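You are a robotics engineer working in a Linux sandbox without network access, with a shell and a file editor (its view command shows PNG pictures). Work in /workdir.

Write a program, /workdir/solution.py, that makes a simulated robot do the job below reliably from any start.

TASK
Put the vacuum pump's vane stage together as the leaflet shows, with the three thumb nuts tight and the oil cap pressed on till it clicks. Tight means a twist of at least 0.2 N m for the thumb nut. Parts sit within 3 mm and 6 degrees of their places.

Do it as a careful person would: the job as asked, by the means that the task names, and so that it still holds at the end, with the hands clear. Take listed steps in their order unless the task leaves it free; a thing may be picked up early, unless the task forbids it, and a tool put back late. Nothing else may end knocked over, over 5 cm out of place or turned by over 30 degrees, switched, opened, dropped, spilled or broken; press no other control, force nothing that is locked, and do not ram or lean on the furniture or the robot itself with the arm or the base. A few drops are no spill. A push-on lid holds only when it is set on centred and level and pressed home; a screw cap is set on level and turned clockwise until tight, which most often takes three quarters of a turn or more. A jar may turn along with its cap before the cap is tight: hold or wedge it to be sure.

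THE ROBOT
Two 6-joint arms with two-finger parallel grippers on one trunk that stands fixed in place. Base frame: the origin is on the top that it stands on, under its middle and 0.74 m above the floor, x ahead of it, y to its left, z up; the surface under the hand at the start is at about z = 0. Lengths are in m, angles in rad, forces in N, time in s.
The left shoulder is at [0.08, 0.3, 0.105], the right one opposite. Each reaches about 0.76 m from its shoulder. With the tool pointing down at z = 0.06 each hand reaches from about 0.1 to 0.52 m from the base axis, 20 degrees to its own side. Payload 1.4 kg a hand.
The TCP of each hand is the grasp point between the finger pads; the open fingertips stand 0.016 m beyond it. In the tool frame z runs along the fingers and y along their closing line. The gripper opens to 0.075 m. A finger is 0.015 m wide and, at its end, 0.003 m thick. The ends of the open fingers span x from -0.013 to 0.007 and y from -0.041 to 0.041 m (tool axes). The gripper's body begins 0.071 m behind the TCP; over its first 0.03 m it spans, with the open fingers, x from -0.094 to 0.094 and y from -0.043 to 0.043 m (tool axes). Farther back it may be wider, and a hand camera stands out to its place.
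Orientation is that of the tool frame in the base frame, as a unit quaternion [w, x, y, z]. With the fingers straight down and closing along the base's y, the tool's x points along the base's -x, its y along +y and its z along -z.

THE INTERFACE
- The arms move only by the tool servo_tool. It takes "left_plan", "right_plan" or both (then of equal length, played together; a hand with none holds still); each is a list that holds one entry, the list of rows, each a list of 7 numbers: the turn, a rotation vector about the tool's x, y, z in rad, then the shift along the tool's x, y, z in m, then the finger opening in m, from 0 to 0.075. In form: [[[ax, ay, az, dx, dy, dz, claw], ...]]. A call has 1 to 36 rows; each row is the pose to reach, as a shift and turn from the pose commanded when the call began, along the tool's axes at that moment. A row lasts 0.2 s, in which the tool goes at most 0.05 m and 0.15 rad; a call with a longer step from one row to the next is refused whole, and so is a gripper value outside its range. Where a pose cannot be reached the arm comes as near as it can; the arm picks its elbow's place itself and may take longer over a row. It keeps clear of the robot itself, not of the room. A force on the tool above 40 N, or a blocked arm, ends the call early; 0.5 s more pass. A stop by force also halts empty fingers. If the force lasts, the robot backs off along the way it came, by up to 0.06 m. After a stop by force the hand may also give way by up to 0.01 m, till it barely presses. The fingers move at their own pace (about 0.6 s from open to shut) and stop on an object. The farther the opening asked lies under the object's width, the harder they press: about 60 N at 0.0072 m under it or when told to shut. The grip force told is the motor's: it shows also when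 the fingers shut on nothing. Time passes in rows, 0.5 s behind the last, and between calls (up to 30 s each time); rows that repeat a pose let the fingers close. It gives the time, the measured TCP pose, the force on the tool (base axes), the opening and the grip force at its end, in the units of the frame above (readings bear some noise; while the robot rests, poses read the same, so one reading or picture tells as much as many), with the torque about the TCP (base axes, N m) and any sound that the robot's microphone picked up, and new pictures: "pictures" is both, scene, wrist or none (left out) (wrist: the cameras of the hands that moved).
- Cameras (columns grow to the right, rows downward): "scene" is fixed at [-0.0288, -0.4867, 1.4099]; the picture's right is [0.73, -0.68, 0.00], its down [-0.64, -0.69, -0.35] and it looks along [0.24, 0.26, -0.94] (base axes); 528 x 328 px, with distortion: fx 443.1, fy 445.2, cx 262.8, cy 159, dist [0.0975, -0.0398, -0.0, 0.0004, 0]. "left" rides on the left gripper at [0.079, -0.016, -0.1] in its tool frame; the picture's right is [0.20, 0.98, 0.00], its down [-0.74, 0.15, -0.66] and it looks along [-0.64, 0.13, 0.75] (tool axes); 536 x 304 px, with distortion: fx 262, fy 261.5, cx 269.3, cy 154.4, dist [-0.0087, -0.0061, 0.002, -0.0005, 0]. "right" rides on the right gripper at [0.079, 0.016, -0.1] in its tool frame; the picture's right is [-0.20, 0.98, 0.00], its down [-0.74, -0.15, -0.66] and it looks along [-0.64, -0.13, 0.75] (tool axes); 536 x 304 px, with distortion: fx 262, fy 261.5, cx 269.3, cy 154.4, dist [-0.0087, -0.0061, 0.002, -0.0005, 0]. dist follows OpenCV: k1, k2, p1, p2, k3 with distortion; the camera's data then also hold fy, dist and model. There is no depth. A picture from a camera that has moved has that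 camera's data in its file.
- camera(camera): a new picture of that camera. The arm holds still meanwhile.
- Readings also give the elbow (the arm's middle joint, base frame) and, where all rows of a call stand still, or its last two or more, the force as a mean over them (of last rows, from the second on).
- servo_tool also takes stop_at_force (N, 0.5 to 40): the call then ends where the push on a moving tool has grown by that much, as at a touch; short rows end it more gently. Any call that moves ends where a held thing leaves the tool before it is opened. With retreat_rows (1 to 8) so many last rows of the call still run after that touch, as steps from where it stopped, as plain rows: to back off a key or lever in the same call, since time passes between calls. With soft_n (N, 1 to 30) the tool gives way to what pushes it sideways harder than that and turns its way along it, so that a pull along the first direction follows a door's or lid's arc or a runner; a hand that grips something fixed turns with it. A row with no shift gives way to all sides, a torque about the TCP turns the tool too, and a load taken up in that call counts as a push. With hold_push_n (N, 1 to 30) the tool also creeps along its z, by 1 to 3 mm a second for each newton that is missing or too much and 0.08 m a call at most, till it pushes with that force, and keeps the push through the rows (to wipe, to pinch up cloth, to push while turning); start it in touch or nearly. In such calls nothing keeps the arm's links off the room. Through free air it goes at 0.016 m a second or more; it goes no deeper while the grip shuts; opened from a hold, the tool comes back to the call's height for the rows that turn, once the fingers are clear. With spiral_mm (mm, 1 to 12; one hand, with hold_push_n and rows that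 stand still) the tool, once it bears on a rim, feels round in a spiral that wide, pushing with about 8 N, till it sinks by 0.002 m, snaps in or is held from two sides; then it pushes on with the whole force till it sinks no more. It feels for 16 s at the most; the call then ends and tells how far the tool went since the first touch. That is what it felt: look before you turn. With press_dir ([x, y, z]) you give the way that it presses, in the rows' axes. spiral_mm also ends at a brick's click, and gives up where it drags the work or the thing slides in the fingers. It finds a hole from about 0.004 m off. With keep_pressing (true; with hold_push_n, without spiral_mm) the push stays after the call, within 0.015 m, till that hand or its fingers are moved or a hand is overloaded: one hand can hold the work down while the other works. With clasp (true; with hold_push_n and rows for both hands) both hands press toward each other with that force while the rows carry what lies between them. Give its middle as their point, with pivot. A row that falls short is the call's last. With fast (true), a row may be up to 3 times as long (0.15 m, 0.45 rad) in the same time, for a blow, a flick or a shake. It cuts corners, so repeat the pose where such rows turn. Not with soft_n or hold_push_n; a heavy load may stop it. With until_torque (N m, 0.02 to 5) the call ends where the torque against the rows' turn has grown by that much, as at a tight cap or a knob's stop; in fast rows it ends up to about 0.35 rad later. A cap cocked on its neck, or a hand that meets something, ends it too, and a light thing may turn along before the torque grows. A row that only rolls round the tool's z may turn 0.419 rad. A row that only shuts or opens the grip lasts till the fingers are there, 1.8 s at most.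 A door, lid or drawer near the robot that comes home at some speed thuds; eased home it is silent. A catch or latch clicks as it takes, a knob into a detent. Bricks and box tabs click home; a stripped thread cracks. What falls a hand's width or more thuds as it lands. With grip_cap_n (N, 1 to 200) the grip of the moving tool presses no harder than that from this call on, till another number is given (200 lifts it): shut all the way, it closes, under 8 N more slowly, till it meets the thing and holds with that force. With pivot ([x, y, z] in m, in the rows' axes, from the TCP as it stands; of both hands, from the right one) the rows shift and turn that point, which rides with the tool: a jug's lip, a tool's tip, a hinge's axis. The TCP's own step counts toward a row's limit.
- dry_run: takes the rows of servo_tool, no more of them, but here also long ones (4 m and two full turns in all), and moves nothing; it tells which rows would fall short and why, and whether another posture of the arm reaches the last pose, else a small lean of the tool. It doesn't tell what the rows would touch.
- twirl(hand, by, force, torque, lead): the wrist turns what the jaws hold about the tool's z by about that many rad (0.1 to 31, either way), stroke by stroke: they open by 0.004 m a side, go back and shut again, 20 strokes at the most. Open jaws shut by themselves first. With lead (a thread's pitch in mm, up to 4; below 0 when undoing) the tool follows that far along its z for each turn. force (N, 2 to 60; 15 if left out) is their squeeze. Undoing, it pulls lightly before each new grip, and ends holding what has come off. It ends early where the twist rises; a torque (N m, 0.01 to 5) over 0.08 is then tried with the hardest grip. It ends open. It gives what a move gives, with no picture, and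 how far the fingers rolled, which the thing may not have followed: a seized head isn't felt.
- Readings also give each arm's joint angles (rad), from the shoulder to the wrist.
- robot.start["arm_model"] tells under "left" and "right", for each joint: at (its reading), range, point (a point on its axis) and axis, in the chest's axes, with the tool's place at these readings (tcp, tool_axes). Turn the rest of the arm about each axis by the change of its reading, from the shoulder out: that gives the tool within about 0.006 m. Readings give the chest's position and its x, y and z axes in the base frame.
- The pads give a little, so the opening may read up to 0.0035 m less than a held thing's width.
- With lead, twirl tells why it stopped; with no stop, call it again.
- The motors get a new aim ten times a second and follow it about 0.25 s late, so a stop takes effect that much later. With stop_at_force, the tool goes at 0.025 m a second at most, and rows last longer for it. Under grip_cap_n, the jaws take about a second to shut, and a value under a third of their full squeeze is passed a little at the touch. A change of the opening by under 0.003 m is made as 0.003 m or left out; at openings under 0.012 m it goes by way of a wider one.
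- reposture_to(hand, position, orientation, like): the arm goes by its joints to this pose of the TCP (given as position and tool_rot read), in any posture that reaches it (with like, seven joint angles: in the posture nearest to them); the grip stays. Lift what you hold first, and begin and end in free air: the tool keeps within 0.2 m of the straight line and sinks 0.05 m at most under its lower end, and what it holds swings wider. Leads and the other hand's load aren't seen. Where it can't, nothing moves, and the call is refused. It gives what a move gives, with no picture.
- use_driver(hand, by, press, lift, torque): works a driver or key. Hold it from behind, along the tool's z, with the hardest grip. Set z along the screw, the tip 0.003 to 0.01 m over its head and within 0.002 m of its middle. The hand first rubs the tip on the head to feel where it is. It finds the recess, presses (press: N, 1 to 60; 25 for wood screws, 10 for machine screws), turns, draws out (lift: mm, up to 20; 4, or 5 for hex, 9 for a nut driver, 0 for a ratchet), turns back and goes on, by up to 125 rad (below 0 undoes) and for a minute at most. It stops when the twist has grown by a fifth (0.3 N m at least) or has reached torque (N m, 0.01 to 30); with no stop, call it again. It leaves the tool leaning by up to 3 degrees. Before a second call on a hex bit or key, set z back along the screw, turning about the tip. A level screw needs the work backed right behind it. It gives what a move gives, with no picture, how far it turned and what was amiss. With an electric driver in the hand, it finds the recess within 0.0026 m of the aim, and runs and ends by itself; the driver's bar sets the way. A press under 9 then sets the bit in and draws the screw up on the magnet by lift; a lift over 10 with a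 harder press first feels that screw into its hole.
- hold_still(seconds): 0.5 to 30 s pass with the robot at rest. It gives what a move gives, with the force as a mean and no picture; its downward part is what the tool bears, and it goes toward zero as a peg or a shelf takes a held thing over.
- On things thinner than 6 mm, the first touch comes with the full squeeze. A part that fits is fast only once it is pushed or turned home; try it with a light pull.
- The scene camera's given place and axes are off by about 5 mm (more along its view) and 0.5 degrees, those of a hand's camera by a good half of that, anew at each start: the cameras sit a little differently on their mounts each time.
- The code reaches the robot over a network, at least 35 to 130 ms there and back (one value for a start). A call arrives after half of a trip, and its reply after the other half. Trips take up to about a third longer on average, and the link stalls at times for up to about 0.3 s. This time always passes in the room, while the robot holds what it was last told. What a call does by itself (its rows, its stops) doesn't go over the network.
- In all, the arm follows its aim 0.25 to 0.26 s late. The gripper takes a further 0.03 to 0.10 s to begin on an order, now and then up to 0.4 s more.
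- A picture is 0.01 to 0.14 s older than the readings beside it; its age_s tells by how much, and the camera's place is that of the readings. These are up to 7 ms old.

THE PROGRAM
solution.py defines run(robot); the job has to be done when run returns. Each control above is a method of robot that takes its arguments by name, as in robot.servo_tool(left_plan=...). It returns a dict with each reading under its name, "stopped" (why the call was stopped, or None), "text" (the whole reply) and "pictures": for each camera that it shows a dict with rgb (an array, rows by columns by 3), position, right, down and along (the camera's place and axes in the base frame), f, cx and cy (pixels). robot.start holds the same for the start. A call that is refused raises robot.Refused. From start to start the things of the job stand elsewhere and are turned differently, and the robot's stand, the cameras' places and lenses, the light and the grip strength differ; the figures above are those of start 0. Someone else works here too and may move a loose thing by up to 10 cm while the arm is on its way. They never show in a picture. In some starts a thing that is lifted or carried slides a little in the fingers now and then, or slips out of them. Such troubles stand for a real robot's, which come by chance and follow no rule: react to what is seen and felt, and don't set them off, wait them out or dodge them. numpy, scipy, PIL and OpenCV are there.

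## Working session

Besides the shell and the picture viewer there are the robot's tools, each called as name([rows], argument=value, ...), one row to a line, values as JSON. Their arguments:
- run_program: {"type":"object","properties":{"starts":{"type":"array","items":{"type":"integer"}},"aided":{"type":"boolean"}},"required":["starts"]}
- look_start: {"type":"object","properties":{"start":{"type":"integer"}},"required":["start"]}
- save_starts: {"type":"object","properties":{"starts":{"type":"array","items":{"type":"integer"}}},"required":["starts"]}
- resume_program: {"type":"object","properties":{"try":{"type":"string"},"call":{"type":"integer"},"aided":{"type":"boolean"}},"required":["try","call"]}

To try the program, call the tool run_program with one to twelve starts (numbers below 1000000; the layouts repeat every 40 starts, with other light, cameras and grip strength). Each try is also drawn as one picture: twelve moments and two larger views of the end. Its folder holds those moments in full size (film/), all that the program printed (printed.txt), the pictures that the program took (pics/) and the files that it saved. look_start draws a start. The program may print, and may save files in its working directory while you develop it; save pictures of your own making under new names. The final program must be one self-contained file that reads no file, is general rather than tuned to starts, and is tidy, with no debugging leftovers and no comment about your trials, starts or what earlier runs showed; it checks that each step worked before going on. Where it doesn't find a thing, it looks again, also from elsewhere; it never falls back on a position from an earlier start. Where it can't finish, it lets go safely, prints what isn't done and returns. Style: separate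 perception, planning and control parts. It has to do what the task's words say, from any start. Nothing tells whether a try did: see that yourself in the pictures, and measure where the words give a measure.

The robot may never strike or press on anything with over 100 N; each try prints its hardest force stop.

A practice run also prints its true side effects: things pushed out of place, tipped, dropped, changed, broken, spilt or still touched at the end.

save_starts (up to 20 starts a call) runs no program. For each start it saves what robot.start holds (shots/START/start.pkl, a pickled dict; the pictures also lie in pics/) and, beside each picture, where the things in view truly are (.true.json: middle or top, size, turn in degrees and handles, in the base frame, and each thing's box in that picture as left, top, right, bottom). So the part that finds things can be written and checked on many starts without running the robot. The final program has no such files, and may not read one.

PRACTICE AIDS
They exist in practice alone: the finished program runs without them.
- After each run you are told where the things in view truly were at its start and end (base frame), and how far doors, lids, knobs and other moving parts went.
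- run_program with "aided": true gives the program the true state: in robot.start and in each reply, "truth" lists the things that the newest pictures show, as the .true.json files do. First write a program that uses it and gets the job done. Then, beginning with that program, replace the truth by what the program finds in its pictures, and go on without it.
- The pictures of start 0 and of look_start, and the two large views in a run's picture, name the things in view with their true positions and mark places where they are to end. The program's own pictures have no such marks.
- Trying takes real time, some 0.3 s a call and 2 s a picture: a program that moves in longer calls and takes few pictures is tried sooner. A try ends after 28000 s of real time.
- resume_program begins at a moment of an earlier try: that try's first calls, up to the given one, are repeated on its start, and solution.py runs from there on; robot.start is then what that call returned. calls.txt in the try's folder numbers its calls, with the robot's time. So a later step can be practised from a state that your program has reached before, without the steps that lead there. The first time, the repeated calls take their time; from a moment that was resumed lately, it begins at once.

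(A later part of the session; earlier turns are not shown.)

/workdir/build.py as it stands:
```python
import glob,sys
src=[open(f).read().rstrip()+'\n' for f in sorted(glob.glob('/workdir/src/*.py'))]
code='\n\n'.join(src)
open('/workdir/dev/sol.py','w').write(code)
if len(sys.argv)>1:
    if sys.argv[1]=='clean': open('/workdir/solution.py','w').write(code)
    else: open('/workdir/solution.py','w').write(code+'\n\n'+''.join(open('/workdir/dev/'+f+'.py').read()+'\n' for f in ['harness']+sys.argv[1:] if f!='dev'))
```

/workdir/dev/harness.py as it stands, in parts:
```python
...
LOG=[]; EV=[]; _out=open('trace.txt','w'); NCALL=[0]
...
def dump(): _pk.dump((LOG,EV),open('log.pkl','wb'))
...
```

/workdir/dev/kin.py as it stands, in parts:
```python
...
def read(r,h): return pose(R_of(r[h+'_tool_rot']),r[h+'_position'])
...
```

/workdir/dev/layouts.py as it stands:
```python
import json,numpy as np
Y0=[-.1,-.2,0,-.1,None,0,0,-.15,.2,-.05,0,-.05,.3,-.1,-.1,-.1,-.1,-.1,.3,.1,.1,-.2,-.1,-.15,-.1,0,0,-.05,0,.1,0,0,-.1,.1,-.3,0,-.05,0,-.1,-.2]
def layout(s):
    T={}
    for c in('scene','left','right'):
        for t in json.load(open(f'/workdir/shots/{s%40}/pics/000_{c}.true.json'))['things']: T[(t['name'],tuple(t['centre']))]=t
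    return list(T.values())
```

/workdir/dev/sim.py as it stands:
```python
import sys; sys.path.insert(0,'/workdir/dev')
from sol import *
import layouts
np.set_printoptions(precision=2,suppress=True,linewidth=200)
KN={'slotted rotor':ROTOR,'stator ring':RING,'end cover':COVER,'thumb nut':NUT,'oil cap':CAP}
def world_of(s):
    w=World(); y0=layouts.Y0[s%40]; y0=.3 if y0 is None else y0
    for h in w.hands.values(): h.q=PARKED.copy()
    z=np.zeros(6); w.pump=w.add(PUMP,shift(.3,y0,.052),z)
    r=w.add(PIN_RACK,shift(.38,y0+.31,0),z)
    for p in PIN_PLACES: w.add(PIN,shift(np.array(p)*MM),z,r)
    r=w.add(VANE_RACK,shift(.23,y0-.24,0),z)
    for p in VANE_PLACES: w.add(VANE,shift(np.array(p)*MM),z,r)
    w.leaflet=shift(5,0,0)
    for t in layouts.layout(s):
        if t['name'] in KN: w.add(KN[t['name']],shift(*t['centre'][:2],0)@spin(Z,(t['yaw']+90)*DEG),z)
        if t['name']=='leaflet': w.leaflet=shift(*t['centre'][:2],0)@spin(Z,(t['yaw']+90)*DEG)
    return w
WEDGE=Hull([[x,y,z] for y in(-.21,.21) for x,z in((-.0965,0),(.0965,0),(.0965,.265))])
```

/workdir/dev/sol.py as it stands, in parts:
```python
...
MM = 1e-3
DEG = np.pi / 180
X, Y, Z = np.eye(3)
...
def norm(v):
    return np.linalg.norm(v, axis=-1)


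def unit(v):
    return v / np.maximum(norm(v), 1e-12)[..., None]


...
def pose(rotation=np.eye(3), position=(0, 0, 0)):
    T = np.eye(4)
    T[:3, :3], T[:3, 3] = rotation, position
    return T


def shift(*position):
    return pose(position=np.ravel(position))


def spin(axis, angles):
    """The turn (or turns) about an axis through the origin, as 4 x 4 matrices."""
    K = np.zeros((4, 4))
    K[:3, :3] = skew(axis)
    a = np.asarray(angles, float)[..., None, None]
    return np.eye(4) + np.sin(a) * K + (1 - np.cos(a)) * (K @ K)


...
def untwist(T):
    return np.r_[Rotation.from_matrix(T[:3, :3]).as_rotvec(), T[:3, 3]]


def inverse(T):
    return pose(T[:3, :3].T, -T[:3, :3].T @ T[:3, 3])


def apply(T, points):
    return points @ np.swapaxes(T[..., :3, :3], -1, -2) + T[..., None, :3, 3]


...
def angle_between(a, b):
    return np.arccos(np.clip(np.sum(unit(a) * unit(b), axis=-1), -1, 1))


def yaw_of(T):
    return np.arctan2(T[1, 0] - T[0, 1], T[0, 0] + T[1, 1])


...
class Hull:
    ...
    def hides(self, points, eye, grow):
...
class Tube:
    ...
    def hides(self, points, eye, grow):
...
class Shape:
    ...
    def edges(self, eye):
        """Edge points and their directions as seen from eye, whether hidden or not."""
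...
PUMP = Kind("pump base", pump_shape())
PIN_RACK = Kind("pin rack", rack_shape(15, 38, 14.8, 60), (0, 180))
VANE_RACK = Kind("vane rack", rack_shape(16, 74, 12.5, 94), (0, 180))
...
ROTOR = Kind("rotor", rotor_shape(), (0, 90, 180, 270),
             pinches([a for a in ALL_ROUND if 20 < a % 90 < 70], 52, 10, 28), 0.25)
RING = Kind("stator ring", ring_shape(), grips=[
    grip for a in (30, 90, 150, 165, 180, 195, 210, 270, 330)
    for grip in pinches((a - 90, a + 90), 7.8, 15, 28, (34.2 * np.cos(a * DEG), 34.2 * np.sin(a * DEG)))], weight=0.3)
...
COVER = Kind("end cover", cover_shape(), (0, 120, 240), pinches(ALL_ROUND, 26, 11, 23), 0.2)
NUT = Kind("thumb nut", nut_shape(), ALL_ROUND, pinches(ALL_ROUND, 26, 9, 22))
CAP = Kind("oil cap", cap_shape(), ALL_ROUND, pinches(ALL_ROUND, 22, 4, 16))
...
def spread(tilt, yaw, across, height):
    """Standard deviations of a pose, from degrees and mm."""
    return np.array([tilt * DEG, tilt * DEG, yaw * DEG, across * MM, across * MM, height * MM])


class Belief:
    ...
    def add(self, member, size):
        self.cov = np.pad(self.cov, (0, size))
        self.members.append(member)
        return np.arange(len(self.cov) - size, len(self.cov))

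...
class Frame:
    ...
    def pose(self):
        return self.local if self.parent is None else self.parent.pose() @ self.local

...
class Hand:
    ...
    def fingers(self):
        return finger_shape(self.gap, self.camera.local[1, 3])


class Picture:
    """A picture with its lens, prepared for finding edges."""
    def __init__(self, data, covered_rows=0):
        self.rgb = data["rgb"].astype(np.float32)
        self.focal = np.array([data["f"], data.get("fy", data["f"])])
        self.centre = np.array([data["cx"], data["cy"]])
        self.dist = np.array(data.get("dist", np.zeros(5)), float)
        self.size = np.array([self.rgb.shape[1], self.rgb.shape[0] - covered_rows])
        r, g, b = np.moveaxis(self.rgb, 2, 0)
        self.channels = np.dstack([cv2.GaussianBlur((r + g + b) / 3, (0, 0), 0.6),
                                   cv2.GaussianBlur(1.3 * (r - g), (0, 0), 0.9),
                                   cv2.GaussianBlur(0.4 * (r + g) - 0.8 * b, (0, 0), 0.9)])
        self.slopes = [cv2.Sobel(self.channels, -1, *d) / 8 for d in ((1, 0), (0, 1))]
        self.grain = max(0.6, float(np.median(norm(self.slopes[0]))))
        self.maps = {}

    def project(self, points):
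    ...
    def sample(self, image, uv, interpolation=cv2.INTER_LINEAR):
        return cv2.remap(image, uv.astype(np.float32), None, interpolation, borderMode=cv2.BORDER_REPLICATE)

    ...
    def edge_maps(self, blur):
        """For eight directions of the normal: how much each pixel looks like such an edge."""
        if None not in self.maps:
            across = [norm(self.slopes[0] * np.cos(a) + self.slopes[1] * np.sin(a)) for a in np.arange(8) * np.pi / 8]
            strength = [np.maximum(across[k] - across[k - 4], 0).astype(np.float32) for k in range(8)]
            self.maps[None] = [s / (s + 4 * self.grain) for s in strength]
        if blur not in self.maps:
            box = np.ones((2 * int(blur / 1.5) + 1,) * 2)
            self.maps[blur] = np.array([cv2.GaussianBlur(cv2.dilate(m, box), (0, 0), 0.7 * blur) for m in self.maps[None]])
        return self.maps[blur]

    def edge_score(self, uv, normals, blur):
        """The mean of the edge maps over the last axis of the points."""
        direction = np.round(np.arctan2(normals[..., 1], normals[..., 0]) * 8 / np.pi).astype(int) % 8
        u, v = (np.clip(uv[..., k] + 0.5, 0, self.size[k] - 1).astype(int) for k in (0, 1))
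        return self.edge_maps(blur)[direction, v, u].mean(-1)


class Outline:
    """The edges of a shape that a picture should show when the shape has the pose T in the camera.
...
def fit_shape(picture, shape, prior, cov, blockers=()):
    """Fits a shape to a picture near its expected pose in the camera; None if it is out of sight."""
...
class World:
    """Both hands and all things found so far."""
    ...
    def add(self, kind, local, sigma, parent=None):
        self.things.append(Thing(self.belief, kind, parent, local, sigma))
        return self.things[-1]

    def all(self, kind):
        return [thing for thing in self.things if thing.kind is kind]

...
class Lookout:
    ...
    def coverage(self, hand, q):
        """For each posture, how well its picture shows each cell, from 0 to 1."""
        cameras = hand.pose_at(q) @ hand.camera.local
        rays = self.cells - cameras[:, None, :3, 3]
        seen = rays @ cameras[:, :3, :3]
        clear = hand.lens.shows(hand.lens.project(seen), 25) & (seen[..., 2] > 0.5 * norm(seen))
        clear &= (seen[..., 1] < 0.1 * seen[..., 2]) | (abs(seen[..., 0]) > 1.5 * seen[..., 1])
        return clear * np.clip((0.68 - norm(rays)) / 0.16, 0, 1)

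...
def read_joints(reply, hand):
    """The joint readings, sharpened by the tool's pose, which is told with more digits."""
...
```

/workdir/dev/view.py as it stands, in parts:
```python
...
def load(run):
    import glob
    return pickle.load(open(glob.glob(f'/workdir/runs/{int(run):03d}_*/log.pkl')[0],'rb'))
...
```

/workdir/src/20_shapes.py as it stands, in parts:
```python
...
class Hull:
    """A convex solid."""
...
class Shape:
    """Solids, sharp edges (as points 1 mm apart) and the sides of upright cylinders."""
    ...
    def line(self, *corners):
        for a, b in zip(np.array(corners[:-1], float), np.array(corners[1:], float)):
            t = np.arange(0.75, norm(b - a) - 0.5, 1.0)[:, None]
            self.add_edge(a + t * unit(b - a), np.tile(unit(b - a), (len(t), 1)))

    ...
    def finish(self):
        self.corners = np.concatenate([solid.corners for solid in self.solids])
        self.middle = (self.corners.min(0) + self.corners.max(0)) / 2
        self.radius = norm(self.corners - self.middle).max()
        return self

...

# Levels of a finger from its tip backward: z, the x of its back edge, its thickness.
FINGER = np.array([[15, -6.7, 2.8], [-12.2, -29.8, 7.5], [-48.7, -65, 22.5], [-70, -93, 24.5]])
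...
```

View /workdir/tmp/a.png

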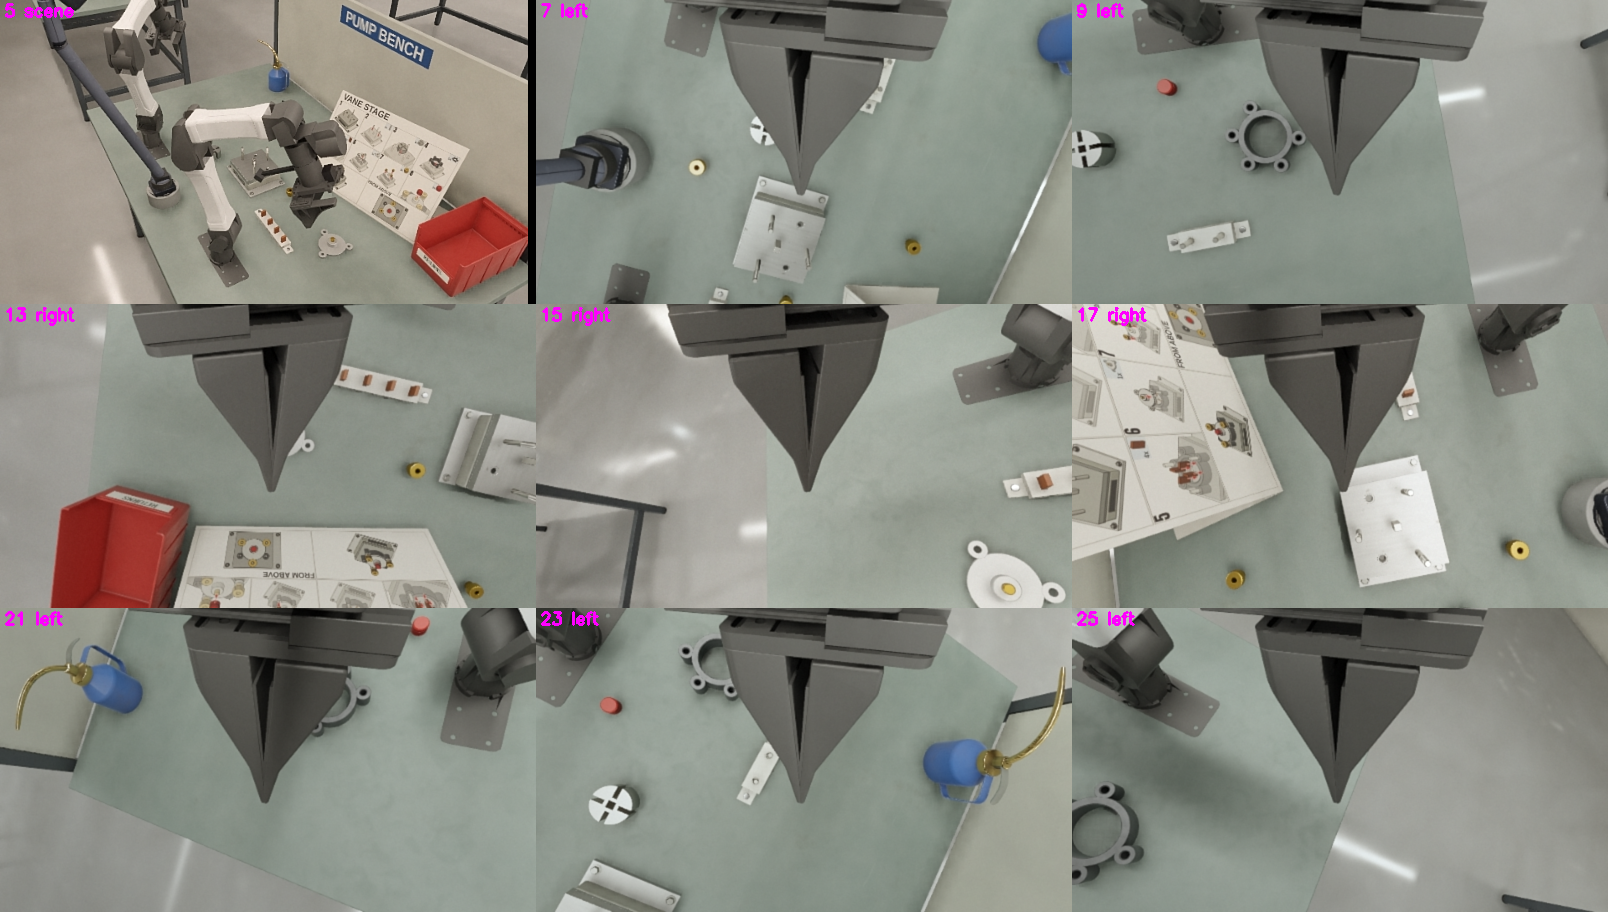

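```bash
cd /workdir && python - <<'E'
p='src/50_planning.py'; s=open(p).read()
a=s.index("        clear = hand.lens.shows"); b=s.index("        return clear * np.clip")
s=s[:a]+"        clear = in_clear_view(seen, 0.1)\n"+s[b:]
open(p,'w').write(s)
p='src/30_perception.py'; s=open(p).read()
s+='''

def in_clear_view(points, margin):
    """Whether a hand's camera shows these points (in its frame), past the shut fingers."""
    x, y = np.moveaxis(points[..., :2] / np.maximum(points[..., 2:], 1e-3), -1, 0)
    return (abs(x) < 1 - margin) & (y > margin - 0.58) & (y < np.minimum(0.4 - margin, 1.6 * abs(x) - 0.2 - margin))


def scan(picture, camera, shape, rest, places, yaws, count):
    """The few placements of a resting shape that lay its upper edges best on edges of the picture."""
    eye = apply(inverse(rest), 10 * Z[None])[0]
    points, tangents = shape.edges(eye)
    upper = np.flatnonzero(~shape.hides(points + 3 * MM * unit(eye), eye, 0.1 * MM))
    upper = upper[np.argsort(np.arange(len(upper)) * 0.618 % 1)]
    into, turns = inverse(camera), spin(Z, yaws) @ rest
    offsets = (apply(turns, points[upper]) @ into[:3, :3].T).astype(np.float32)
    ways = (tangents[upper] @ np.swapaxes(into[:3, :3] @ turns[:, :3, :3], 1, 2)).astype(np.float32)
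    origins = apply(into, places).astype(np.float32)
    place, yaw = np.divmod(np.arange(len(places) * len(yaws)), len(yaws))
    for used, kept in ((6, 60000), (20, 4000), (150, 1000)):
        seen, way = origins[place, None] + offsets[yaw, :used], ways[yaw, :used]
        along = way[..., :2] * seen[..., 2:] - seen[..., :2] * way[..., 2:]
        score = picture.edge_score(picture.project(seen), along[..., ::-1] * np.float32([1, -1]), 2)
        best = np.argsort(-score)[:kept]
        place, yaw, score = place[best], yaw[best], score[best]
    found = []
    while len(found) < count and len(score):
        found.append((shift(places[place[0]]) @ turns[yaw[0]], score[0]))
        turned = abs((yaws[yaw] - yaws[yaw[0]] + np.pi) % (2 * np.pi) - np.pi)
        other = (norm(places[place] - places[place[0]]) > 0.008 + 0.1 * shape.radius) | (turned > 0.4)
        place, yaw, score = place[other], yaw[other], score[other]
    return found
'''
s=s.replace('''        self.focal = np.array([data["f"], data.get("fy", data["f"])])
        self.centre = np.array([data["cx"], data["cy"]])
        self.dist = np.array(data.get("dist", np.zeros(5)), float)
''','''        self.focal = np.float32([data["f"], data.get("fy", data["f"])])
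        self.centre = np.float32([data["cx"], data["cy"]])
        self.dist = np.float32(data.get("dist", np.zeros(5)))
''')
s=s.replace('''            self.maps[blur] = np.array([cv2.GaussianBlur(cv2.dilate(m, box), (0, 0), 0.7 * blur) for m in self.maps[None]])
''','''            maps = np.array([cv2.GaussianBlur(cv2.dilate(m, box), (0, 0), 0.7 * blur) for m in self.maps[None]])
            maps[:, [0, self.size[1] - 1]] = maps[:, :, [0, -1]] = 0.15
            self.maps[blur] = maps
''')
open(p,'w').write(s)
E
python build.py; cat > tmp/det.py <<'E'
import sys,pickle,time,glob; sys.path.insert(0,'/workdir/dev')
from sim import *
import sol
def truthset(s,LOG):
    w=world_of(s)
    for n,k,r in LOG:
        for t in r.get('truth',[]) if isinstance(r,dict) else []:
            if t['name']=='thumb nut' and all(norm(o.pose()[:2,3]-t['centre'][:2])>.01 for o in w.all(NUT)): w.add(NUT,shift(*t['centre'][:2],0),np.zeros(6))
            if t['name']=='oil cap' and not w.all(CAP): w.add(CAP,shift(*t['centre'][:2],0),np.zeros(6))
    return w
if __name__=='__main__':
  OUT=[]
  for d in sys.argv[2:]:
    s=int(d.split('start')[1]); LOG,EV=pickle.load(open(d+'/log.pkl','rb')); tw=truthset(s,LOG); w=World(); t0=time.time()
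    for n,(name,k,r) in enumerate(LOG):
        for c,p in (r.get('pictures') or {}).items():
            if c=='scene' or n<6: continue
            h=w.hands[c]; h.q=read_joints(r,h); h.gap=r[c+'_finger_gap']; pic=Picture(p,48); cam=h.camera.pose()
            for kind in(PUMP,RING,COVER,VANE_RACK,PIN_RACK,ROTOR,NUT,CAP):
                rest=shift(0,0,-kind.shape.corners[:,2].min())
                g=np.mgrid[-.02:.72:.004,-.85:.85:.004,0:1].reshape(3,-1).T; Y=apply(inverse(cam),g+[0,0,.02]); g=g[in_clear_view(Y,0.03)&(norm(Y)<.65)]
                yaws=np.zeros(1) if kind.round else np.arange(0,2*np.pi/len(kind.turns),.0045/kind.shape.radius)
                for T,sc in scan(pic,cam,kind.shape,rest,g,yaws,6):
                    P=inverse(cam)@T; ray=unit(inverse(P)[:3,3]); cov=np.diag(spread(2.5,3,2,.1)**2); cov[3:,3:]+=np.outer(ray,ray)*.012**2
                    f=fit_shape(pic,kind.shape,P,cov,[(h.fingers(),inverse(h.camera.local))])
                    if f is None: continue
                    F=cam@f.T; true=min(tw.all(kind),key=lambda o:norm(o.pose()[:2,3]-F[:2,3])); dy=min(abs(yaw_of(inverse(true.pose()@u)@F)) for u in kind.turns)/DEG
                    uv=pic.project(apply(f.T,np.array([[np.cos(a)*.6*kind.shape.corners[:,0].max(),np.sin(a)*.6*kind.shape.corners[:,0].max(),kind.height] for a in np.arange(12)*np.pi/6])))
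                    col=np.median(pic.sample(pic.rgb,uv[None])[0],0)
                    full=Outline(pic,kind.shape,f.T).length
                    OUT.append(dict(s=s,n=n,kind=kind.name,scan=sc,sup=f.support,len=f.length,dist=norm(true.pose()[:2,3]-F[:2,3]),dy=dy,col=col,pos=F[:3,3],range=norm(f.T[:3,3]),tilt=angle_between(F[:3,2],Z)/DEG))
    print(d,time.time()-t0,flush=True)
  pickle.dump(OUT,open(sys.argv[1],'wb'))
E
python tmp/det.py tmp/d1.pkl runs/015_start{1,6,9,14} & python tmp/det.py tmp/d2.pkl runs/015_start{18,23,27,34}; wait
cat > tmp/det2.py <<'E'
import pickle,numpy as np
np.set_printoptions(precision=2,suppress=True,linewidth=220)
O=pickle.load(open('tmp/d1.pkl','rb'))+pickle.load(open('tmp/d2.pkl','rb'))
for kind in sorted({o['kind'] for o in O}):
    K=[o for o in O if o['kind']==kind]; good=lambda o:o['dist']<.04 and o['dy']<12
    B={}
    for o in K:
        if good(o) and o['sup']>B.get((o['s'],o['n'],tuple((o['pos']/.05).round())),dict(sup=0))['sup']: B[o['s'],o['n'],tuple((o['pos']/.05).round())]=o
    print(kind,'true sup',np.percentile([o['sup'] for o in B.values()],[0,10,25,50,90]),'best per start',np.array([max([o['sup'] for o in B.values() if o['s']==s]+[0]) for s in sorted({o['s'] for o in O})]))
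    for o in sorted([o for o in K if not good(o)],key=lambda o:-o['sup'])[:6]: print('    ',o['s'],o['n'],f"scan {o['scan']:.2f} sup {o['sup']:.2f} len {o['len']:.0f} d {o['dist']:.3f} dy {o['dy']:.0f} tilt {o['tilt']:.0f}",o['col'].round(),o['pos'])
E
python tmp/det2.py
```

```text
runs/015_start18 54.05792593955994
runs/015_start1 55.260321855545044
runs/015_start23 52.968868255615234
runs/015_start6 52.54427671432495
runs/015_start27 51.890899658203125
runs/015_start9 51.536627769470215
runs/015_start14 49.48944401741028
runs/015_start34 50.06552600860596
end cover true sup [0.49 0.75 0.76 0.82 0.85] best per start [0.85 0.75 0.83 0.78 0.9  0.   0.85 0.83]
     23 13 scan 0.72 sup 0.76 len 512 d 0.044 dy 2 tilt 4 [165. 165. 162.] [ 0.39 -0.36 -0.02]
     27 15 scan 0.48 sup 0.65 len 560 d 0.010 dy 18 tilt 2 [222. 221. 216.] [ 0.35 -0.42 -0.  ]
     27 29 scan 0.59 sup 0.65 len 470 d 0.014 dy 18 tilt 1 [198. 198. 192.] [ 0.35 -0.41  0.  ]
     1 15 scan 0.45 sup 0.64 len 534 d 0.016 dy 22 tilt 3 [219. 218. 218.] [ 0.35 -0.44  0.01]
     27 9 scan 0.68 sup 0.63 len 550 d 0.790 dy 2 tilt 4 [131. 133. 130.] [0.26 0.36 0.02]
     27 15 scan 0.50 sup 0.62 len 600 d 0.010 dy 18 tilt 2 [222. 221. 216.] [ 0.35 -0.42 -0.  ]
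oil cap true sup [0.53 0.63 0.71 0.78 0.88] best per start [0.84 0.85 0.9  0.83 0.88 0.76 0.88 0.9 ]
     1 29 scan 0.79 sup 0.89 len 66 d 0.355 dy 6 tilt 1 [212. 212. 212.] [ 0.33 -0.41 -0.  ]
     23 15 scan 0.87 sup 0.89 len 76 d 0.176 dy 4 tilt 1 [210. 193. 134.] [ 0.16 -0.18  0.  ]
     27 15 scan 0.80 sup 0.86 len 86 d 0.687 dy 5 tilt 5 [223. 222. 217.] [ 0.31 -0.43 -0.01]
     27 29 scan 0.76 sup 0.85 len 66 d 0.639 dy 5 tilt 2 [209. 208. 203.] [ 0.36 -0.37 -0.01]
     1 15 scan 0.72 sup 0.84 len 88 d 0.435 dy 6 tilt 2 [221. 222. 221.] [ 0.35 -0.49 -0.  ]
     23 17 scan 0.91 sup 0.84 len 90 d 0.378 dy 4 tilt 2 [220. 204. 157.] [ 0.11 -0.38  0.02]
pin rack true sup [0.51 0.6  0.67 0.91 0.96] best per start [0.96 0.94 0.94 0.98 0.97 0.93 0.96 0.97]
     34 9 scan 0.57 sup 0.85 len 134 d 0.597 dy 0 tilt 1 [187. 191. 189.] [ 0.24 -0.57  0.02]
     34 9 scan 0.57 sup 0.84 len 138 d 0.598 dy 0 tilt 2 [187. 191. 189.] [ 0.24 -0.57  0.02]
     23 13 scan 0.69 sup 0.81 len 146 d 0.606 dy 0 tilt 0 [180. 176. 171.] [ 0.23 -0.43  0.01]
     23 13 scan 0.70 sup 0.81 len 146 d 0.606 dy 1 tilt 1 [180. 176. 171.] [ 0.23 -0.43  0.01]
     23 17 scan 0.75 sup 0.80 len 278 d 0.648 dy 2 tilt 0 [198. 195. 190.] [ 0.2  -0.46  0.01]
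     23 13 scan 0.78 sup 0.79 len 188 d 0.589 dy 1 tilt 4 [182. 178. 173.] [ 0.23 -0.41  0.01]
pump base true sup [0.36 0.44 0.56 0.81 0.88] best per start [0.85 0.86 0.91 0.83 0.88 0.83 0.88 0.88]
     27 17 scan 0.65 sup 0.76 len 900 d 0.009 dy 180 tilt 2 [222. 221. 217.] [ 0.3  -0.04  0.06]
     9 17 scan 0.61 sup 0.76 len 874 d 0.009 dy 179 tilt 2 [170. 174. 174.] [ 0.29 -0.05  0.04]
     34 25 scan 0.67 sup 0.75 len 946 d 0.006 dy 179 tilt 1 [191. 195. 196.] [ 0.31 -0.3   0.06]
     34 9 scan 0.66 sup 0.74 len 953 d 0.006 dy 179 tilt 1 [173. 179. 177.] [ 0.31 -0.3   0.06]
     6 7 scan 0.68 sup 0.73 len 722 d 0.010 dy 180 tilt 3 [174. 171. 169.] [0.31 0.01 0.05]
     18 9 scan 0.70 sup 0.73 len 957 d 0.008 dy 180 tilt 2 [181. 181. 185.] [0.3  0.31 0.06]
rotor true sup [0.39 0.4  0.81 0.86 0.91] best per start [0.81 0.9  0.75 0.89 0.91 0.86 0.89 0.93]
     14 7 scan 0.76 sup 0.76 len 246 d 0.007 dy 18 tilt 1 [191. 191. 189.] [ 0.14  0.16 -0.01]
     34 9 scan 0.55 sup 0.73 len 232 d 0.005 dy 21 tilt 0 [168. 174. 173.] [ 0.11 -0.17 -0.  ]
     18 9 scan 0.65 sup 0.73 len 242 d 0.011 dy 16 tilt 2 [201. 202. 206.] [0.19 0.62 0.01]
     14 15 scan 0.74 sup 0.73 len 288 d 0.014 dy 18 tilt 1 [209. 200. 193.] [ 0.16  0.17 -0.02]
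     14 7 scan 0.72 sup 0.73 len 246 d 0.007 dy 23 tilt 1 [193. 193. 193.] [ 0.14  0.16 -0.01]
     14 15 scan 0.58 sup 0.73 len 290 d 0.016 dy 19 tilt 2 [210. 202. 195.] [ 0.16  0.17 -0.01]
stator ring true sup [0.32 0.43 0.78 0.8  0.85] best per start [0.82 0.86 0.83 0.8  0.85 0.83 0.86 0.82]
     6 9 scan 0.71 sup 0.79 len 790 d 0.014 dy 121 tilt 3 [145. 144. 147.] [ 0.25  0.27 -0.01]
     6 9 scan 0.73 sup 0.79 len 800 d 0.014 dy 61 tilt 3 [145. 144. 147.] [ 0.25  0.27 -0.01]
     1 23 scan 0.76 sup 0.78 len 740 d 0.012 dy 121 tilt 0 [171. 174. 176.] [0.26 0.16 0.  ]
     34 23 scan 0.73 sup 0.78 len 740 d 0.015 dy 121 tilt 1 [118. 124. 125.] [ 0.36 -0.1   0.01]
     1 23 scan 0.77 sup 0.78 len 734 d 0.012 dy 60 tilt 0 [171. 174. 176.] [0.26 0.16 0.  ]
     6 9 scan 0.69 sup 0.77 len 786 d 0.014 dy 119 tilt 3 [145. 144. 147.] [ 0.25  0.27 -0.01]
thumb nut true sup [0.63 0.78 0.8  0.85 0.89] best per start [0.9  0.88 0.88 0.86 0.92 0.8  0.89 0.89]
     23 17 scan 0.90 sup 0.87 len 120 d 0.050 dy 1 tilt 1 [218. 203. 155.] [ 0.1  -0.37 -0.01]
     9 17 scan 0.72 sup 0.76 len 116 d 0.196 dy 2 tilt 1 [172. 173. 172.] [ 0.11 -0.12 -0.  ]
     18 17 scan 0.76 sup 0.76 len 96 d 0.302 dy 3 tilt 1 [227. 240. 245.] [ 0.32 -0.08 -0.  ]
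     27 15 scan 0.76 sup 0.72 len 156 d 0.234 dy 3 tilt 2 [214. 209. 197.] [ 0.35 -0.42  0.02]
     27 29 scan 0.73 sup 0.68 len 94 d 0.226 dy 3 tilt 1 [196. 190. 176.] [ 0.35 -0.41 -0.01]
     23 13 scan 0.85 sup 0.67 len 110 d 0.060 dy 6 tilt 1 [192. 174. 112.] [ 0.13 -0.21 -0.02]
vane rack true sup [0.7  0.75 0.75 0.87 0.92] best per start [0.88 0.91 0.92 0.87 0.95 0.75 0.92 0.89]
     23 17 scan 0.75 sup 0.89 len 370 d 0.049 dy 2 tilt 7 [201. 198. 192.] [ 0.2  -0.43 -0.  ]
     23 17 scan 0.68 sup 0.88 len 376 d 0.051 dy 2 tilt 2 [201. 195. 190.] [ 0.2  -0.43 -0.01]
     34 13 scan 0.53 sup 0.86 len 170 d 0.543 dy 0 tilt 3 [226. 226. 218.] [ 0.38 -0.02 -0.01]
     34 15 scan 0.59 sup 0.84 len 312 d 0.965 dy 89 tilt 2 [159. 161. 156.] [ 0.3   0.42 -0.01]
     34 26 scan 0.52 sup 0.77 len 162 d 0.560 dy 0 tilt 1 [182. 186. 184.] [ 0.38 -0.   -0.01]
     14 25 scan 0.53 sup 0.76 len 168 d 0.608 dy 0 tilt 3 [171. 170. 164.] [ 0.38  0.25 -0.02]
```

```bash
cd /workdir && python - <<'E'
p='src/20_shapes.py'; s=open(p).read()
s=s.replace('''# Levels of a finger''','''def leaflet_shape():
    """A board that leans back on a prop."""
    s = Shape()
    s.solids.append(Hull(np.array([(x, y, z) for y in (-210, 210) for x, z in ((-96, 0), (96, 0), (96, 265))]) * MM))
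    s.line((-96, -210, 1), (96, -210, 265), (96, 210, 265), (-96, 210, 1), (-96, -210, 1))
    return s.finish()


# Levels of a finger''')
open(p,'w').write(s)
E
python build.py; cat > tmp/leaf.py <<'E'
import sys,pickle,time,glob; sys.path.insert(0,'/workdir/dev')
from sim import *
S=leaflet_shape()
def go(s,p,tag):
    pic=Picture(p); cam=pose(Rotation.from_matrix(np.array([p['right'],p['down'],p['along']]).T).as_matrix(),p['position']); t=time.time()
    g=np.mgrid[.3:.85:.01,-.7:.7:.01,0:1].reshape(3,-1).T
    F=[]
    for T,sc in scan(pic,cam,S,np.eye(4),g,np.arange(-.6,.6,.04),6):
        f=fit_shape(pic,S,inverse(cam)@T,np.diag(spread(.6,2,8,6)**2))
        if f: F.append(f)
    F.sort(key=lambda f:-f.support*f.length); f=F[0]; T=cam@f.T; e=untwist(inverse(world_of(s).leaflet)@T)
    print(tag,s,f'sup {f.support:.2f} len {f.length:.0f}',(e[2]/DEG).round(1),(e[3:]/MM).round(),np.array([g.support for g in F[1:3]]))
if sys.argv[1]=='a':
  for d in sorted(glob.glob('runs/01[45]*')):
    LOG,EV=pickle.load(open(d+'/log.pkl','rb')); go(int(d.split('start')[1]),[r['pictures']['scene'] for n,k,r in LOG if n=='camera'][0],'parked')
else:
  for s in range(40): go(s,pickle.load(open(f'shots/{s}/start.pkl','rb'))['pictures']['scene'],'start')
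E
python tmp/leaf.py a > tmp/o1.txt & python tmp/leaf.py b > tmp/o2.txt; wait; paste tmp/o1.txt <(head -20 tmp/o2.txt) <(tail -20 tmp/o2.txt) | sed 's/  */ /g'
```

```text
parked 0 sup 0.63 len 472 -0.1 [ 9. -9. 16.] [0.61 0.59]	start 0 sup 0.60 len 460 -0.2 [194. -10. -0.] [0.56 0.52]	start 20 sup 0.57 len 438 -7.7 [-45. 431. 4.] [0.61 0.51]
parked 11 sup 0.64 len 446 0.9 [-44. 3. -6.] [0.57 0.52]	start 1 sup 0.53 len 522 -0.6 [-4528. 85. -6.] [0.51 0.9 ]	start 21 sup 0.63 len 574 -1.5 [-52. -2. 2.] [0.58 0.34]
parked 12 sup 0.65 len 422 -0.2 [-0. -1. 3.] [0.56 0.47]	start 2 sup 0.47 len 586 -0.4 [-256. -7. 5.] [0.77 0.38]	start 22 sup 0.69 len 422 0.1 [-41. 10. -8.] [0.49 0.75]
parked 18 sup 0.77 len 272 0.1 [ 1. -18. 10.] [0.48 0.36]	start 3 sup 0.61 len 472 0.6 [-30. -7. 1.] [0.52 0.48]	start 23 sup 0.56 len 568 4.7 [-188. 427. 3.] [0.53 0.51]
parked 23 sup 0.56 len 568 4.9 [-187. 427. 2.] [0.55 0.71]	start 4 sup 0.51 len 454 6.5 [-152. 426. 10.] [0.47 0.43]	start 24 sup 0.64 len 466 0.5 [-46. 4. -5.] [0.53 0.61]
parked 26 sup 0.46 len 498 -1.8 [ 17. -30. -22.] [0.29 0.43]	start 5 sup 0.49 len 568 -2.7 [-290. -4. -9.] [0.45 0.85]	start 25 sup 0.65 len 452 -0.4 [-33. -2. -8.] [0.39 0.43]
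parked 28 sup 0.57 len 462 -3.5 [ 4. -16. -18.] [0.54 0.46]	start 6 sup 0.69 len 590 1.1 [17. 23. -4.] [0.65 0.49]	start 26 sup 0.43 len 502 0.6 [10. -6. 6.] [0.38 0.41]
parked 32 sup 0.60 len 502 0.6 [-35. 10. -8.] [0.54 0.48]	start 7 sup 0.65 len 456 -0.2 [-37. -2. -7.] [0.52 0.4 ]	start 27 sup 0.54 len 482 -0.4 [ -1. 16. -10.] [0.49 0.45]
parked 34 sup 0.49 len 568 -5.9 [-55. 439. -3.] [0.64 0.44]	start 8 sup 0.83 len 366 0.1 [ 0. 13. 1.] [0.44 0.41]	start 28 sup 0.46 len 644 5.6 [-294. 210. 0.] [0.45 0.39]
parked 39 sup 0.46 len 512 4.3 [-230. 75. -2.] [0.45 0.83]	start 9 sup 0.49 len 534 0.9 [-238. 64. -2.] [0.46 0.42]	start 29 sup 0.57 len 430 -2.7 [-46. 437. -0.] [0.55 0.51]
parked 4 sup 0.85 len 250 -0.3 [ 10. -10. 13.] [0.48 0.48]	start 10 sup 0.39 len 622 -1.9 [-183. -16. 5.] [0.38 0.72]	start 30 sup 0.46 len 520 -1.7 [-232. 85. 9.] [0.49 0.46]
parked 7 sup 0.64 len 452 -0.2 [-33. -2. -8.] [0.58 0.43]	start 11 sup 0.63 len 448 0.9 [-45. 3. -6.] [0.48 0.41]	start 31 sup 0.45 len 540 0.6 [-176. 315. -4.] [0.45 0.44]
parked 1 sup 0.90 len 284 -12.0 [-4424. -349. 11.] [0.48 0.46]	start 12 sup 0.66 len 424 -0.5 [-7. 1. 18.] [0.56 0.46]	start 32 sup 0.57 len 504 0.5 [-39. 10. -7.] [0.52 0.47]
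parked 14 sup 0.56 len 608 -0.1 [-122. 432. -6.] [0.54 0.5 ]	start 13 sup 0.53 len 476 3.5 [-146. 379. 11.] [0.49 0.57]	start 33 sup 0.59 len 354 1.5 [-12. -20. -19.] [0.55 0.49]
parked 18 sup 0.80 len 272 0.1 [ 3. -19. 6.] [0.48 0.39]	start 14 sup 0.60 len 608 0.0 [-122. 432. -8.] [0.44 0.37]	start 34 sup 0.53 len 552 -5.2 [-66. 342. -0.] [0.49 0.5 ]
parked 23 sup 0.54 len 568 5.0 [-187. 427. 3.] [0.54 0.71]	start 15 sup 0.68 len 464 0.2 [-29. 11. 2.] [0.48 0.48]	start 35 sup 0.51 len 492 1.9 [-33. -9. -11.] [0.47 0.45]
parked 27 sup 0.56 len 484 1.5 [ 6. 22. -14.] [0.53 0.49]	start 16 sup 0.42 len 244 -26.8 [ 22. 835. -10.] [0.36 0.4 ]	start 36 sup 0.66 len 442 0.1 [-42. 10. 3.] [0.57 0.63]
parked 34 sup 0.48 len 568 -5.8 [-57. 440. -2.] [0.61 0.41]	start 17 sup 0.66 len 438 -0.3 [-37. 2. -5.] [0.5 0.49]	start 37 sup 0.68 len 474 -0.6 [-40. -4. -3.] [0.53 0.43]
parked 6 sup 0.69 len 590 3.5 [ 9. 13. -3.] [0.68 0.61]	start 18 sup 0.79 len 272 0.1 [ 3. -18. 7.] [0.48 0.35]	start 38 sup 0.54 len 422 1.3 [ 4. -38. -12.] [0.51 0.5 ]
parked 9 sup 0.54 len 538 0.7 [-235. 88. -9.] [0.41 0.88]	start 19 sup 0.58 len 382 0.2 [-20. 13. -7.] [0.59 0.43]	start 39 sup 0.45 len 512 4.3 [-230. 75. -3.] [0.42 0.83]
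```

```bash
cd /workdir && cat > tmp/leaf.py <<'E'
import sys,pickle,time,glob; sys.path.insert(0,'/workdir/dev')
from sim import *
S=leaflet_shape()
def go(s,n,p,h):
    pic=Picture(p,48); cam=h.camera.pose()
    g=np.mgrid[.3:.75:.008,-.7:.7:.008,0:1].reshape(3,-1).T
    F=[]
    for T,sc in scan(pic,cam,S,np.eye(4),g,np.arange(-.6,.6,.03),8):
        f=fit_shape(pic,S,inverse(cam)@T,np.diag(spread(2,2,8,6)**2),[(h.fingers(),inverse(h.camera.local))])
        if f and f.length>200: F.append(f)
    F.sort(key=lambda f:-(f.support-.4)*f.length)
    if not F: return
    f=F[0]; T=cam@f.T; e=untwist(inverse(world_of(s).leaflet if s!=1 else shift(.58,-.357,0)@spin(Z,-11*DEG))@T)
    sig=np.sqrt(np.diag(np.linalg.inv(f.information+np.diag(spread(2,2,100,6)**-2))))
    if f.support>.55: print(s,n,f'sup {f.support:.2f} len {f.length:.0f}',(e[2]/DEG).round(1),(e[3:]/MM).round(),(sig[4]/MM).round())
for d in sorted(glob.glob('runs/015*'))[int(sys.argv[1])::2]:
    LOG,EV=pickle.load(open(d+'/log.pkl','rb')); w=World()
    for n,(name,k,r) in enumerate(LOG):
        for c,p in (r.get('pictures') or {}).items():
            if c=='scene' or n<6: continue
            h=w.hands[c]; h.q=read_joints(r,h); h.gap=r[c+'_finger_gap']; go(int(d.split('start')[1]),n,p,h)
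E
time python tmp/leaf.py 0 > tmp/o1.txt & python tmp/leaf.py 1 > tmp/o2.txt; wait; paste tmp/o1.txt tmp/o2.txt | sed 's/  */ /g'
```

```text
1 7 sup 0.64 len 328 15.0 [-279. 388. 1.] 2.0	14 7 sup 0.99 len 262 0.6 [-7. 5. 0.] 1.0
1 13 sup 0.89 len 408 3.2 [ 35. -28. -9.] 1.0	14 9 sup 0.99 len 234 1.1 [-7. 7. -0.] 3.0
1 17 sup 0.98 len 300 1.3 [36. 38. 1.] 1.0	14 23 sup 0.99 len 394 0.6 [-3. 7. -1.] 0.0
1 21 sup 0.64 len 434 14.0 [-372. 602. -13.] 1.0	23 13 sup 0.94 len 310 3.4 [ -5. -30. -15.] 1.0
1 29 sup 1.00 len 256 4.7 [ 39. -25. 1.] 3.0	23 15 sup 0.88 len 386 4.1 [ 24. -34. 6.] 1.0
18 7 sup 0.99 len 338 -1.5 [17. -4. -0.] 2.0	23 21 sup 0.65 len 276 -2.9 [-258. 642. -3.] 2.0
18 13 sup 0.99 len 202 -1.4 [ -2. -13. 0.] 7.0	34 7 sup 0.86 len 214 -6.2 [ 1. -4. 1.] 2.0
18 15 sup 0.66 len 266 -22.2 [-305. -279. 3.] 2.0	34 9 sup 0.96 len 310 1.0 [13. -8. 6.] 2.0
18 17 sup 0.99 len 300 -0.3 [ 6. -7. -1.] 1.0	34 13 sup 0.63 len 342 -8.2 [ 197. 1026. -0.] 2.0
18 25 sup 0.59 len 216 20.7 [-205. 202. 1.] 3.0	34 15 sup 0.63 len 298 10.3 [-224. 692. 2.] 2.0
27 7 sup 0.68 len 350 -9.2 [-133. 459. 0.] 2.0	34 23 sup 1.00 len 348 -0.3 [14. 6. 0.] 1.0
27 13 sup 0.90 len 396 2.0 [ 8. 1. 11.] 0.0	34 25 sup 0.99 len 320 1.7 [ 16. -18. 4.] 5.0
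27 17 sup 0.94 len 368 0.2 [-0. 12. 1.] 1.0	34 26 sup 0.61 len 224 -6.0 [-42. 441. 1.] 1.0
27 21 sup 0.60 len 450 -36.9 [-64. 759. 2.] 3.0	9 7 sup 0.59 len 342 0.5 [-182. 494. -1.] 2.0
6 7 sup 0.78 len 386 -1.3 [-179. 489. 4.] 3.0	9 13 sup 0.99 len 418 0.4 [ 0. 19. 4.] 0.0
6 13 sup 0.97 len 250 -0.9 [ 24. -16. 0.] 4.0	9 17 sup 0.99 len 374 0.2 [-12. 1. 0.] 1.0
6 15 sup 1.00 len 392 -0.3 [ 22. -13. 0.] 2.0	9 29 sup 1.00 len 212 0.6 [-5. 17. -0.] 2.0
6 27 sup 0.94 len 312 0.4 [25. -4. 1.] 2.0	
real	0m34.083s
user	0m32.233s
sys	0m1.112s
```

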